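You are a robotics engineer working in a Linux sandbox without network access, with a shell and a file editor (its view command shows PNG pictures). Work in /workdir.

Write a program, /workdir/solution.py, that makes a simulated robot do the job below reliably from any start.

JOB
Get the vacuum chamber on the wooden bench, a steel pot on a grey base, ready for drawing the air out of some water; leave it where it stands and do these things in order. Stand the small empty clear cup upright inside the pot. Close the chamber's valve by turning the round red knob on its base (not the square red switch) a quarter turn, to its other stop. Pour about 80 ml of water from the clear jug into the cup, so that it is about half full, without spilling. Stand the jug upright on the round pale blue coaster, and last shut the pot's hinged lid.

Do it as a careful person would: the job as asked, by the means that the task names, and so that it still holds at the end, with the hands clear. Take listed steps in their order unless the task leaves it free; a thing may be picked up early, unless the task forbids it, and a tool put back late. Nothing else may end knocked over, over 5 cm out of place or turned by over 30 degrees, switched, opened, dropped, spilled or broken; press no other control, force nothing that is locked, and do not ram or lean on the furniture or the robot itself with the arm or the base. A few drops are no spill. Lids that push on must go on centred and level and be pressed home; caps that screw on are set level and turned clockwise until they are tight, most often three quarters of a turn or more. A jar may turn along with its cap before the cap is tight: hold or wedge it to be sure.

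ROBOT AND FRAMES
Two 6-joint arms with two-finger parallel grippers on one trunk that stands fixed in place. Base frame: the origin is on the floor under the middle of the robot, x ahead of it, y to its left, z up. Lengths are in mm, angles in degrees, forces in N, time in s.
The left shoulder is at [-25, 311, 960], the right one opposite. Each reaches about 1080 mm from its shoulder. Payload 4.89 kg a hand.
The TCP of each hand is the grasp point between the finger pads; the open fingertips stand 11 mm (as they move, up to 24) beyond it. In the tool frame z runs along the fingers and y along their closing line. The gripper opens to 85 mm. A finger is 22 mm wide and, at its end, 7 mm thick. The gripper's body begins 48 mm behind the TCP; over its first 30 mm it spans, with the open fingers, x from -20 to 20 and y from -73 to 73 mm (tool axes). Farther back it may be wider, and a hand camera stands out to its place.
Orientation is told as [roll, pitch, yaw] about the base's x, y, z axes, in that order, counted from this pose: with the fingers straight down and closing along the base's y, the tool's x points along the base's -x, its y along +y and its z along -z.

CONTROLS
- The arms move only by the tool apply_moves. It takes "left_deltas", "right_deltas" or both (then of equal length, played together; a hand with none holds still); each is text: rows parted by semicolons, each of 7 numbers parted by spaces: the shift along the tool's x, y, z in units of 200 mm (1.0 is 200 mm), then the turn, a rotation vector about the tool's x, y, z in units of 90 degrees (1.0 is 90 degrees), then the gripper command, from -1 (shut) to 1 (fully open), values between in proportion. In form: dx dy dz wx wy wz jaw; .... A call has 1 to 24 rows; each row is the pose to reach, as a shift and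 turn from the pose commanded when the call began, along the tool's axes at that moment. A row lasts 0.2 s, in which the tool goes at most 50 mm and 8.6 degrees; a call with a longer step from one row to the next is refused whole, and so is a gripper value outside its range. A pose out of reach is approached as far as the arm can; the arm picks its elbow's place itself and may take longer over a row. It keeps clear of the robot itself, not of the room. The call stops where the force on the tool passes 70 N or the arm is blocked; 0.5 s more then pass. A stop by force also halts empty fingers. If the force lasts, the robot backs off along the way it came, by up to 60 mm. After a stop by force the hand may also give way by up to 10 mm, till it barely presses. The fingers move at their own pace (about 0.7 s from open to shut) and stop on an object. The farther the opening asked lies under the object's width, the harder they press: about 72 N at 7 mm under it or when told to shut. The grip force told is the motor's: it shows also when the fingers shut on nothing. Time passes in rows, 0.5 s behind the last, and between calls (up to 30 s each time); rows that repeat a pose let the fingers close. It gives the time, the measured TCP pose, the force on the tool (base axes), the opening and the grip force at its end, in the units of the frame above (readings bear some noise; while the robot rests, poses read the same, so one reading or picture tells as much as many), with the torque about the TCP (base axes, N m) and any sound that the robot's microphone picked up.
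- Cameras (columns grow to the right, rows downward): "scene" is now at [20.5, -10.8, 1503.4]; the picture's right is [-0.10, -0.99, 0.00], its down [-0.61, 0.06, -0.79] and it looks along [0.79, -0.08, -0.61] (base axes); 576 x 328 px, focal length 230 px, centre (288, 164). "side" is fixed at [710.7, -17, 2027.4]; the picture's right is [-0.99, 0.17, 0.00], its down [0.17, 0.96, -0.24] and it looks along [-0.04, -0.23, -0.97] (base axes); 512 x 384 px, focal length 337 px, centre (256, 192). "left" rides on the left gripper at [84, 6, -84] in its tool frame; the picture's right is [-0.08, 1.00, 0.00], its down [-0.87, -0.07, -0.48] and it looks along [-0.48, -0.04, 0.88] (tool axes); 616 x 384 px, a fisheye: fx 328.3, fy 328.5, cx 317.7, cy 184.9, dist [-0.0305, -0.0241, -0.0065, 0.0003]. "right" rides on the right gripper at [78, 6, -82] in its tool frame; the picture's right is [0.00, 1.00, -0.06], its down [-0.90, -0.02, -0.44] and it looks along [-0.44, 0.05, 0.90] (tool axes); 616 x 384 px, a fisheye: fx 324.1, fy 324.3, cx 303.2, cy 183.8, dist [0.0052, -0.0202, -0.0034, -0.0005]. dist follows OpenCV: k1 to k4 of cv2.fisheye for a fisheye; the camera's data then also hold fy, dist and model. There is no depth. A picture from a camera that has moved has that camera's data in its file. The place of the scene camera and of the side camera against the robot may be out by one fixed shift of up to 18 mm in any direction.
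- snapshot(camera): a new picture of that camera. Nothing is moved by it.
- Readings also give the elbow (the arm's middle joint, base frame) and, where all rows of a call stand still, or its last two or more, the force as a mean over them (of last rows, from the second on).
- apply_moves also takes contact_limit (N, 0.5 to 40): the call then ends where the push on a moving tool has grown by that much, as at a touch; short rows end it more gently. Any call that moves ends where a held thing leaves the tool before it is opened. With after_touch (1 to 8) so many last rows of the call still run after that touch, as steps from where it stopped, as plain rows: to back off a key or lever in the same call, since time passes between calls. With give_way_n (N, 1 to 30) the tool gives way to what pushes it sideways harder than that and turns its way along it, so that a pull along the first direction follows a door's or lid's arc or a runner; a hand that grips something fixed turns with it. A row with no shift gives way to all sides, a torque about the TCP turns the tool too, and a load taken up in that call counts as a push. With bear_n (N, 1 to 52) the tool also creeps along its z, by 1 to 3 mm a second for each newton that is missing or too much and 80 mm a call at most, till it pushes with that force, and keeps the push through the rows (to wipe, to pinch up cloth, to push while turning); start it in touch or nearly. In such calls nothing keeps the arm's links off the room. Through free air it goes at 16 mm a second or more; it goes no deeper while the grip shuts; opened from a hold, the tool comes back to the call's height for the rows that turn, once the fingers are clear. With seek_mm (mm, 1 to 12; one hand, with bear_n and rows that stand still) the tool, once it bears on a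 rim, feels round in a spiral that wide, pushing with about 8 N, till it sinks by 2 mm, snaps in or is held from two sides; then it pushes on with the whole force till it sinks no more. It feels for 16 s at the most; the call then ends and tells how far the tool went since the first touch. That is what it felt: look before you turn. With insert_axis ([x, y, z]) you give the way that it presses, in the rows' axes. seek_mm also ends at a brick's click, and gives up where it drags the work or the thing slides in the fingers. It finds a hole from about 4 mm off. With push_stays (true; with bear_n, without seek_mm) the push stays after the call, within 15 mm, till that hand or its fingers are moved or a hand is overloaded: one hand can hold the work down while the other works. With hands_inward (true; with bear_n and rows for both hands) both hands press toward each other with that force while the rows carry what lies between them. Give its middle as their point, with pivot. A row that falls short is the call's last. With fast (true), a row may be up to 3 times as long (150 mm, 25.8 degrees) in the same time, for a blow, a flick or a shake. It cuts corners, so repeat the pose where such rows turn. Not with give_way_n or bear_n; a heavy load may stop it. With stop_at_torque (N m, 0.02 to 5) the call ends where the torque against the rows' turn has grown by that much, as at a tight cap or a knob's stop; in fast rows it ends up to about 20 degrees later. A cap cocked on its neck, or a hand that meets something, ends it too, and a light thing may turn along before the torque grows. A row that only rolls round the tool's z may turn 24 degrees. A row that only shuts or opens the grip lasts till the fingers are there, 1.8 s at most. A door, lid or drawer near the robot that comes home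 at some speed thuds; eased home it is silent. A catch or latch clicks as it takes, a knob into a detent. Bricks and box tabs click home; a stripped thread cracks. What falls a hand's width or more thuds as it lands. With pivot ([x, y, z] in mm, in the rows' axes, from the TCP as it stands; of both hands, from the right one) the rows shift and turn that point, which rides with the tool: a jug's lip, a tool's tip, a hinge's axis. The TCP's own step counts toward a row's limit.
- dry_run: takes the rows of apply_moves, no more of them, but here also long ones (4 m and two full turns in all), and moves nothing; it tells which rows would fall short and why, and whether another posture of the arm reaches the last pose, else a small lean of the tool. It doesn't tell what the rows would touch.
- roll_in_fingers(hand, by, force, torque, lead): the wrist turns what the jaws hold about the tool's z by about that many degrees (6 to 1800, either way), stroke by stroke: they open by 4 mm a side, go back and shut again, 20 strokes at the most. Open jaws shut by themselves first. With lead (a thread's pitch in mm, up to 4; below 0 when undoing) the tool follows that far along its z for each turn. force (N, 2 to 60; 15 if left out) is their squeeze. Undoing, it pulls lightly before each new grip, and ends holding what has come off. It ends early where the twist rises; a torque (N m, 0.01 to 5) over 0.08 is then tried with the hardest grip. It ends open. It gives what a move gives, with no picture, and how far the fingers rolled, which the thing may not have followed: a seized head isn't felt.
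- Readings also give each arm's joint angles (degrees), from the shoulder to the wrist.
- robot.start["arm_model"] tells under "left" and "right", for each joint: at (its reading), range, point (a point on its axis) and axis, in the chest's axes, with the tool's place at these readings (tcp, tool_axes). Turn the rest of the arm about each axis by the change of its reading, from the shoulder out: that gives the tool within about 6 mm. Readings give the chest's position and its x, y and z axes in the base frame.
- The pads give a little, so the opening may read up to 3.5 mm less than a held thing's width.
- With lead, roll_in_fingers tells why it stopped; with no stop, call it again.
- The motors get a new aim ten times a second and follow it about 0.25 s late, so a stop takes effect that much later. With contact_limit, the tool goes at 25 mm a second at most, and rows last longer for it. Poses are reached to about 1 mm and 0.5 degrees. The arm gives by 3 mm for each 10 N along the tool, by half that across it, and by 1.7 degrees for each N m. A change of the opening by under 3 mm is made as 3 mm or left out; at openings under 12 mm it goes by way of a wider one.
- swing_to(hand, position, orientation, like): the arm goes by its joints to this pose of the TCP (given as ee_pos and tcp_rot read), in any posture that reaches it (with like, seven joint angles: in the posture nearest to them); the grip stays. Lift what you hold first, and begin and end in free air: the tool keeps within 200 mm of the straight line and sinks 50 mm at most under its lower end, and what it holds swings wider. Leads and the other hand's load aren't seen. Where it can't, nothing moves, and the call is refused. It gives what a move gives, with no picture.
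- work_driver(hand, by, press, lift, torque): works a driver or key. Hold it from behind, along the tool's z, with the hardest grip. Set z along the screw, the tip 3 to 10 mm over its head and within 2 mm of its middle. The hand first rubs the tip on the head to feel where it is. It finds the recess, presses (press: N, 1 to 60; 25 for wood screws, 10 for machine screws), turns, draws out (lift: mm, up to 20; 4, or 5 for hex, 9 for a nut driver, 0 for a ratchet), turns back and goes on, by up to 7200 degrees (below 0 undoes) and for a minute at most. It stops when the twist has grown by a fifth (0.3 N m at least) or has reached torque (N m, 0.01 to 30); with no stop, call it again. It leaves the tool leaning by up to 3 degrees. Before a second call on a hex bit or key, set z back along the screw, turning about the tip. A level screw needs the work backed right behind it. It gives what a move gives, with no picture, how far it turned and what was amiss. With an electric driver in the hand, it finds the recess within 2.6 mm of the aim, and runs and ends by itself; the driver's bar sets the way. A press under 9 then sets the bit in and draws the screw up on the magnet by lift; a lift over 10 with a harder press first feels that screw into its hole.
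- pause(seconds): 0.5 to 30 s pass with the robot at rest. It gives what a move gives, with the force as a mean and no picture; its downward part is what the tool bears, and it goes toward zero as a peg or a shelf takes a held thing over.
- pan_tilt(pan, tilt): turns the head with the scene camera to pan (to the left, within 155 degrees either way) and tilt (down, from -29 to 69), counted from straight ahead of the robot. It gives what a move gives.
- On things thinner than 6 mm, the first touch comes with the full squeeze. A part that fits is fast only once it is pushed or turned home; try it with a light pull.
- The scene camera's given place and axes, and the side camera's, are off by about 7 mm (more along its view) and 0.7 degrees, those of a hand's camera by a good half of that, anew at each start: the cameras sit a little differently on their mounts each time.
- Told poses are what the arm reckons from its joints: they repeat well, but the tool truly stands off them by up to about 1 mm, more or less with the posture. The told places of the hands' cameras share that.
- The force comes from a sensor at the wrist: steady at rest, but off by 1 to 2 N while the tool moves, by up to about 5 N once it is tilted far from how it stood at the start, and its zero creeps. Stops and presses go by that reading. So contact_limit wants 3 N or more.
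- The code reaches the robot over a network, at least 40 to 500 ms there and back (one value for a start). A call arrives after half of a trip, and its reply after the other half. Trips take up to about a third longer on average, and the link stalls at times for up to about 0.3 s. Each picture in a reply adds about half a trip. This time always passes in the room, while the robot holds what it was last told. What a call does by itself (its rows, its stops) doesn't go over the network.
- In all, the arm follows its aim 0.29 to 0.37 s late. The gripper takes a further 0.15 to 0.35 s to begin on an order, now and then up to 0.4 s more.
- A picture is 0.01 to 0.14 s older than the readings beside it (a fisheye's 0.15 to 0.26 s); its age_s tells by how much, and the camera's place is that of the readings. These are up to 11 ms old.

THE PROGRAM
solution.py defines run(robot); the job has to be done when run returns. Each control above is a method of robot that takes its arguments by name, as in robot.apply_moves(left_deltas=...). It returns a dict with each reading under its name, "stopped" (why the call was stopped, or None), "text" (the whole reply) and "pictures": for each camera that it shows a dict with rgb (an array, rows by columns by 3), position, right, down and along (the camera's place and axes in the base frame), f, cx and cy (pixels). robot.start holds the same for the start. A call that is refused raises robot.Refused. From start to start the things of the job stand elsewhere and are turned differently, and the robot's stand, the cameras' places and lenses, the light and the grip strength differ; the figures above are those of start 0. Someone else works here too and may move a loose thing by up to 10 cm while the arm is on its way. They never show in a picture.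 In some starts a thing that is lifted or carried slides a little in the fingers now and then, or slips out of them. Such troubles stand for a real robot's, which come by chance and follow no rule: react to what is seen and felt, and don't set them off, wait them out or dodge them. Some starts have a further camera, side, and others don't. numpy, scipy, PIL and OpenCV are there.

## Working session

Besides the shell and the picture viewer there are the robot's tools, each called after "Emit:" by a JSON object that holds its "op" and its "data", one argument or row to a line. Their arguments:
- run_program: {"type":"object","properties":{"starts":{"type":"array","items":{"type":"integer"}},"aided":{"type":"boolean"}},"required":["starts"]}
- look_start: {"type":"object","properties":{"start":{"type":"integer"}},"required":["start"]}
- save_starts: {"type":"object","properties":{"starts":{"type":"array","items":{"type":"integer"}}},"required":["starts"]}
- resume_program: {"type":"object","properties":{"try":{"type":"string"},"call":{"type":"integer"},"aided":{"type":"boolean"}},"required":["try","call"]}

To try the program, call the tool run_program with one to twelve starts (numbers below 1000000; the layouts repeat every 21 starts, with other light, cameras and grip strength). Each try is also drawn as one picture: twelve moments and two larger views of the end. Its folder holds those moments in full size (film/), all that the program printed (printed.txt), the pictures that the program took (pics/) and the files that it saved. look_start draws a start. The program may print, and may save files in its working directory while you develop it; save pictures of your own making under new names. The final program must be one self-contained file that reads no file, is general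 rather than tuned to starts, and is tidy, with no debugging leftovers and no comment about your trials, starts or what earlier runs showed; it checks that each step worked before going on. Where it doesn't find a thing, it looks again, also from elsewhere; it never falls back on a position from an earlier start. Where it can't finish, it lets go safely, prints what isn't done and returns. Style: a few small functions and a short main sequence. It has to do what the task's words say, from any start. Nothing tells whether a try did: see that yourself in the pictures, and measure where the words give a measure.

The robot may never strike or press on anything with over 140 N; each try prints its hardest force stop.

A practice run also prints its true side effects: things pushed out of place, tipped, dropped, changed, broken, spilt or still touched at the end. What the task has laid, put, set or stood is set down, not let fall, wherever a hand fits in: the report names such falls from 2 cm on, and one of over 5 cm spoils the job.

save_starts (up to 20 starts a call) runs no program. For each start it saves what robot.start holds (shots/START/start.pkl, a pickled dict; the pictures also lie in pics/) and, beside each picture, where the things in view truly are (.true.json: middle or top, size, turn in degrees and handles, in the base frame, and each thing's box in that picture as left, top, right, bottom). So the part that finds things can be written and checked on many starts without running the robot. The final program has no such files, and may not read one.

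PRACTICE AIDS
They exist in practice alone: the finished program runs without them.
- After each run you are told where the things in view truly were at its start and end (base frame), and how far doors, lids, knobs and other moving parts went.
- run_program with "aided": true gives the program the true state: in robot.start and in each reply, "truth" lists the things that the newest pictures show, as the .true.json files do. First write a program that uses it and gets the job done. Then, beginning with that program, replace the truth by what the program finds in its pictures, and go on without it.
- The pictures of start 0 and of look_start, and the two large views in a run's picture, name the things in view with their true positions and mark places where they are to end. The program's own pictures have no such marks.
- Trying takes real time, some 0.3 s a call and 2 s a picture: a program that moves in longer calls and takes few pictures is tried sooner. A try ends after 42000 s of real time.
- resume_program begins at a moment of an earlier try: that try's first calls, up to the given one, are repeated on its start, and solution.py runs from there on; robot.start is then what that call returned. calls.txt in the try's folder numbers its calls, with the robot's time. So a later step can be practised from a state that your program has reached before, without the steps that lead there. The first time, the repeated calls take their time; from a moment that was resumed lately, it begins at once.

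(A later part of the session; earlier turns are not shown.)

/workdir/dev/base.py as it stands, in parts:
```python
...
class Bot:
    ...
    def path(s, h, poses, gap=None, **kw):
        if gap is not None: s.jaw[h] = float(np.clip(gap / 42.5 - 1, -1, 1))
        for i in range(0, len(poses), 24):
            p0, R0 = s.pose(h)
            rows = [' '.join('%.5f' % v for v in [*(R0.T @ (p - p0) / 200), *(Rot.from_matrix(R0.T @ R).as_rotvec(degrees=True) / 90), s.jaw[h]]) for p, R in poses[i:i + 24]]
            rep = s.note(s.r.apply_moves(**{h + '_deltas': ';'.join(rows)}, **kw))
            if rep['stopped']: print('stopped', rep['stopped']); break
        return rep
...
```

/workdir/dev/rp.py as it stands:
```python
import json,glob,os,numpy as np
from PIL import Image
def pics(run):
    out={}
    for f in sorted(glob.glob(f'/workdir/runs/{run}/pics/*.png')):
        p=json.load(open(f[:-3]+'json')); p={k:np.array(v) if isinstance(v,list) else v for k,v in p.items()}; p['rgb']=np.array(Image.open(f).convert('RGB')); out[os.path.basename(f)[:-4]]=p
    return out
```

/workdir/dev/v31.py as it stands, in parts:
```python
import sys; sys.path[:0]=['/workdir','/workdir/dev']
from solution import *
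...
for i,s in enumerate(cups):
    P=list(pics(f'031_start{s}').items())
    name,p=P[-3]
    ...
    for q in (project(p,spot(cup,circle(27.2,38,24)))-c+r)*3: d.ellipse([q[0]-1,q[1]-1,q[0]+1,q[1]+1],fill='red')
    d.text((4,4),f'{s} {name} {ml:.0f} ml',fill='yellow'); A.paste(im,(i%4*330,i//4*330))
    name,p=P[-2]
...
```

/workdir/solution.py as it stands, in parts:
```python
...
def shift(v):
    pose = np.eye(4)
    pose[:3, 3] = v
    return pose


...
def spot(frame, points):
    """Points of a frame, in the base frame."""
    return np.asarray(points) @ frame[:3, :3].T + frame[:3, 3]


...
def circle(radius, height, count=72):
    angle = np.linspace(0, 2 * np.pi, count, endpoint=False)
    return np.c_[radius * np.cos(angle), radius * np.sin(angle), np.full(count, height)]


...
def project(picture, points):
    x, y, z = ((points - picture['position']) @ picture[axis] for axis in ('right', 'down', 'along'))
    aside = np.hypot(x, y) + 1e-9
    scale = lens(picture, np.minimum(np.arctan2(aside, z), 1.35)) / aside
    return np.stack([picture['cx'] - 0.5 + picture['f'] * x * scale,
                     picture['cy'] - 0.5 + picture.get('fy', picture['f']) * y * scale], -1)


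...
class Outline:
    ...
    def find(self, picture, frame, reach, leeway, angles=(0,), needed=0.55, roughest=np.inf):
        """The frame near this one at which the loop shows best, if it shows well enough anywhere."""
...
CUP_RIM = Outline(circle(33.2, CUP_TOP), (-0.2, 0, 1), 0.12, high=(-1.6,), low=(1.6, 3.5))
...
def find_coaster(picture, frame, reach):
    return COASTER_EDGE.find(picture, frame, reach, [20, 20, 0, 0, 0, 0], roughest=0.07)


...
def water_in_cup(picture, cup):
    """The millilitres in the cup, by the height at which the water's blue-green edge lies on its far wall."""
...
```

View /workdir/pics/v31_cups.png

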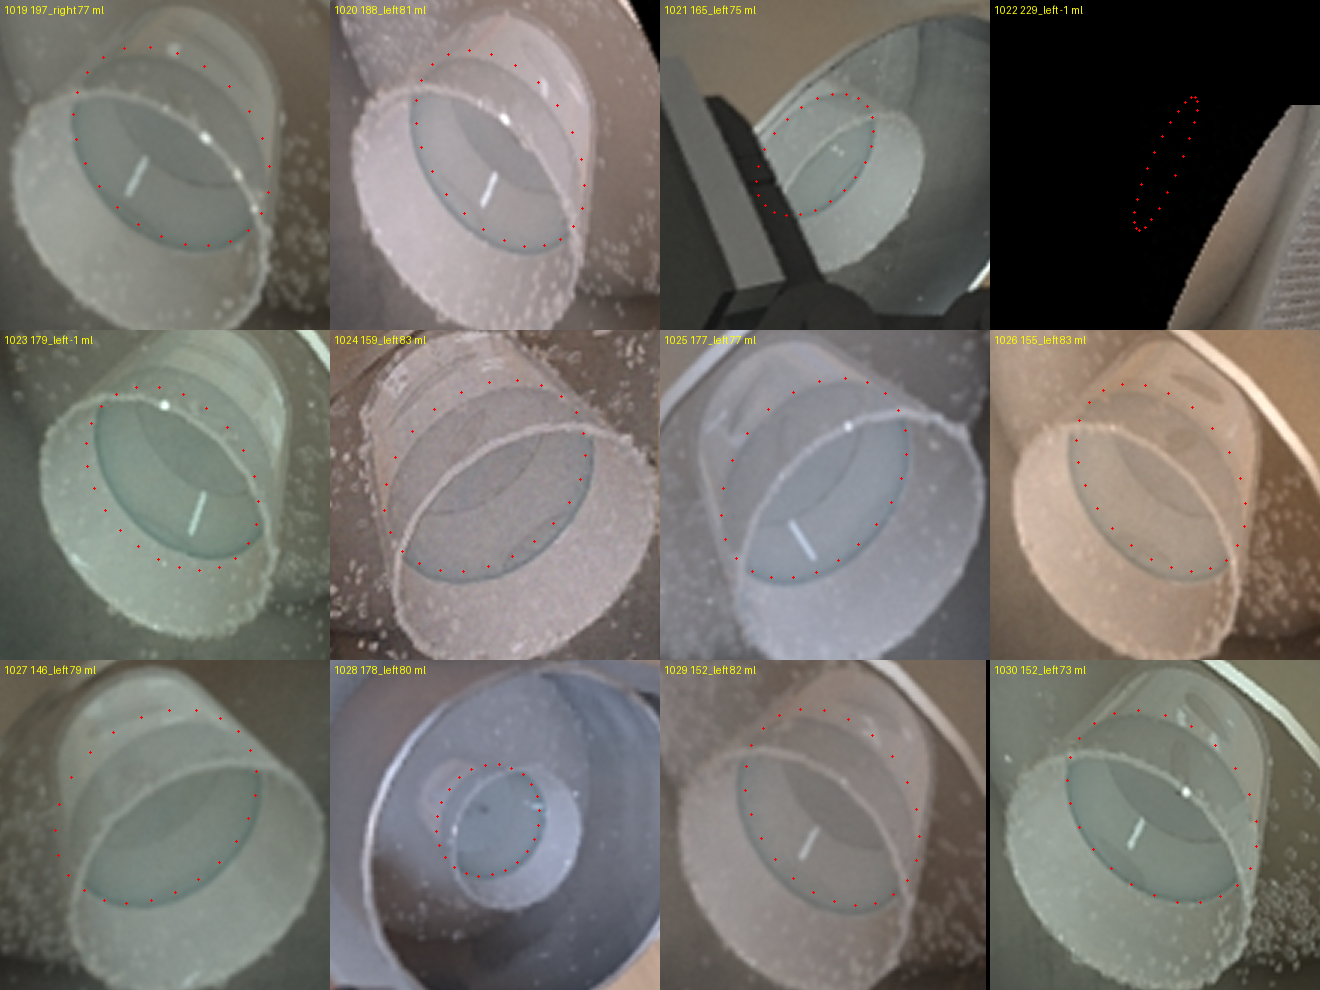

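View /workdir/pics/v31_jugs.png

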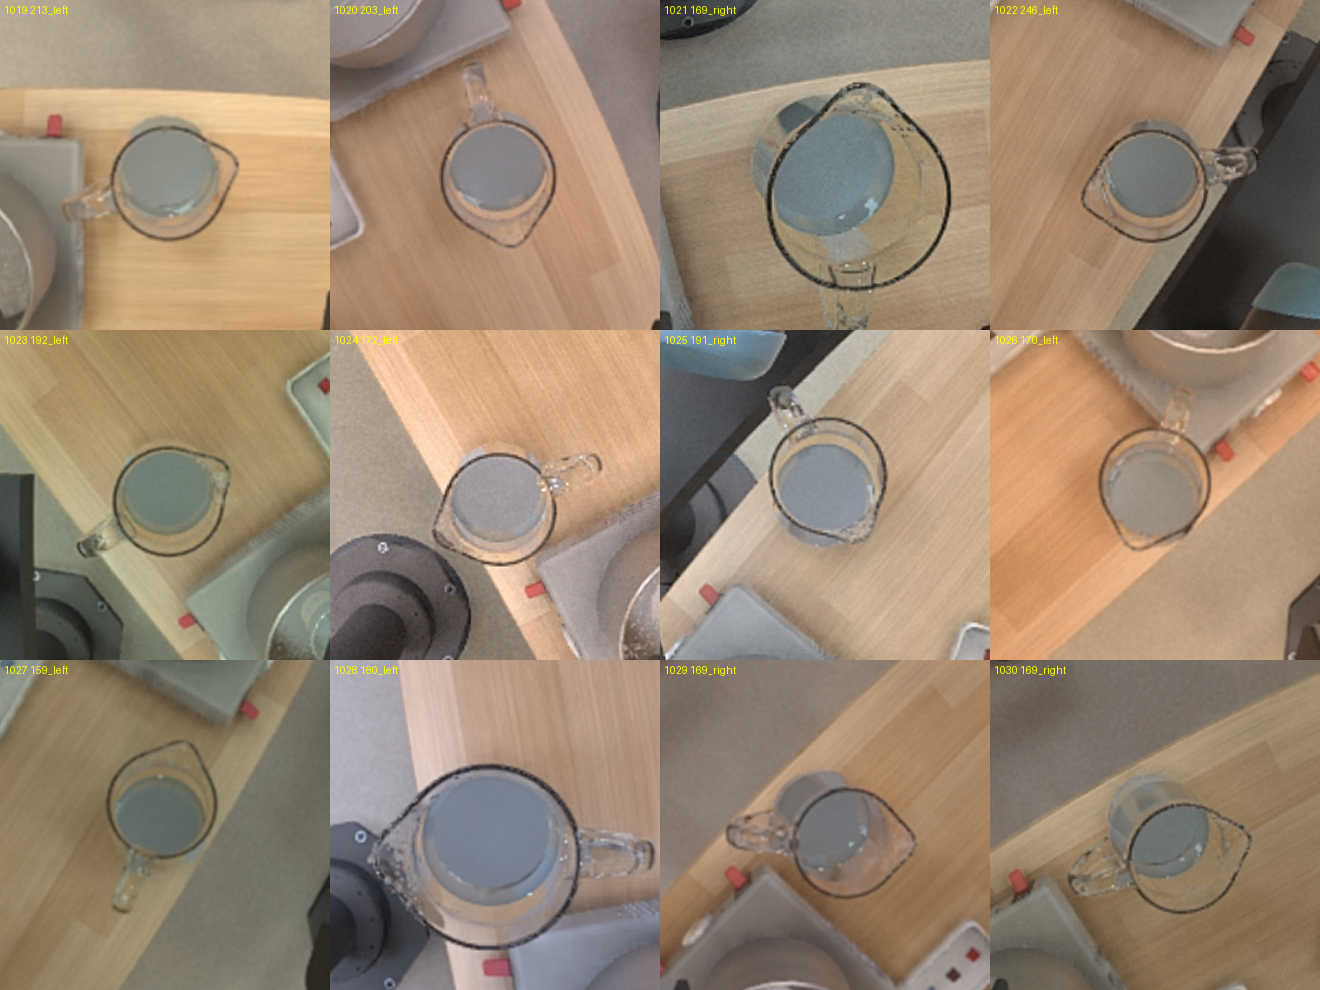

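```bash
cd /workdir && cat > dev/v31b.py <<'EOF'
import sys; sys.path[:0]=['/workdir','/workdir/dev']
from solution import *
from rp import pics
from PIL import Image, ImageDraw
cups={1022:(372,3,887),1023:(505,430,899)}
A=Image.new('RGB',(4*330,330))
for i,s in enumerate(cups):
    last=None
    for name,p in pics(f'031_start{s}').items():
        cup=shift(np.array(cups[s])-[0,0,35])
        if p.get('model')!='fisheye' or np.linalg.norm(p['position']-cups[s])>330 or int(name[:3])<120: continue
        f=CUP_RIM.find(p,cup,20,[10,10,0,0,0,0],needed=0.6)
        if f is None: continue
        try: ml=water_in_cup(p,f)
        except Failed: continue
        print(s,name,round(ml),np.linalg.norm(p['position']-cups[s]).round())
        if np.linalg.norm(p['position']-cups[s])<270: last=name,p,f,ml
    name,p,cup,ml=last
    c=project(p,spot(cup,[0,0,45])); r=55
    im=Image.fromarray(p['rgb']).transform((330,330),Image.EXTENT,(c[0]-r+.5,c[1]-r+.5,c[0]+r+.5,c[1]+r+.5),Image.BICUBIC)
    d=ImageDraw.Draw(im)
    for q in (project(p,spot(cup,circle(27.2,38,24)))-c+r)*3: d.ellipse([q[0]-1,q[1]-1,q[0]+1,q[1]+1],fill='red')
    d.text((4,4),f'{s} {name} {ml:.0f} ml',fill='yellow'); A.paste(im,(i*330,0))
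P=pics('031_start1029')
for name,p in P.items():
    if p.get('model')=='fisheye' and np.linalg.norm(p['position']-[682,-49,806])<480:
        f=find_coaster(p,shift([682,-49,802]),30)
        if f is not None: print(name,f[:2,3].round(1))
for i,name in enumerate(['101_right','171_right']):
    p=P[name]; c=project(p,np.array([682,-49,840.])); r=110
    A.paste(Image.fromarray(p['rgb']).transform((330,330),Image.EXTENT,(c[0]-r,c[1]-r,c[0]+r,c[1]+r),Image.BICUBIC),((2+i)*330,0))
A.save('pics/v31b.png')
EOF
python3 dev/v31b.py; cmp solution.py runs/031_start1030/solution.py && echo same; grep -n "open(\|import \|print(" solution.py
```

```text
1022 152_left 0 241.0
1022 171_left 0 256.0
1022 178_left 0 255.0
1022 185_left 42 257.0
1022 191_left 79 256.0
1023 159_left 0 261.0
1023 165_left 0 260.0
1023 172_left 63 260.0
1023 179_left 83 260.0
005_left [677.  -43.9]
012_left [683.3 -51.3]
021_right [685.2 -43.6]
038_left [679.4 -48.8]
070_right [688.9 -43.2]
098_right [683.2 -44.9]
101_right [680.  -45.7]
107_left [680.7 -47.5]
same
6:from dataclasses import dataclass
7:from functools import partial
8:from itertools import product
9:from typing import Callable
11:import cv2
12:import numpy as np
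13:from scipy.ndimage import maximum_filter
14:from scipy.optimize import least_squares
15:from scipy.spatial.distance import cdist
16:from scipy.spatial.transform import Rotation
1012:    print(f'The cup holds about {WANTED_ML - lack:.0f} ml.')
1084:            print(f'{step.__name__}: {mishap}')
1094:    print('Not done: ' + ', '.join(step.__name__.replace('_', ' ') for step in steps) if steps else 'All done.')
```

View /workdir/pics/v31b.png

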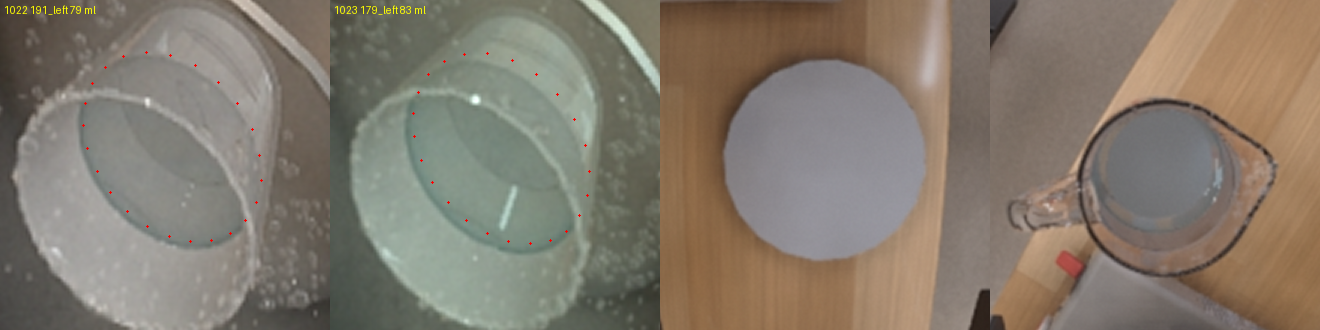

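```bash
cd /workdir && cmp solution.py runs/031_start1030/solution.py && echo "same as tested" && python3 -c "import solution" && awk 'length>120' solution.py | wc -l && grep -n -i "truth\|pickle\|imwrite\|\.save(\|debug\|trial" solution.py; for s in $(seq 1019 1030); do echo -n "$s: "; tr '\n' ' ' < runs/031_start$s/printed.txt; echo; done
```

```text
same as tested
0
1019: The cup holds about 79 ml. All done. 
1020: The cup holds about 81 ml. All done. 
1021: The cup holds about 79 ml. All done. 
1022: The cup holds about 79 ml. All done. 
1023: The cup holds about 83 ml. All done. 
1024: The cup holds about 83 ml. All done. 
1025: The cup holds about 77 ml. All done. 
1026: The cup holds about 83 ml. All done. 
1027: The cup holds about 76 ml. All done. 
1028: The cup holds about 83 ml. All done. 
1029: The cup holds about 82 ml. All done. 
1030: The cup holds about 76 ml. All done. 
```

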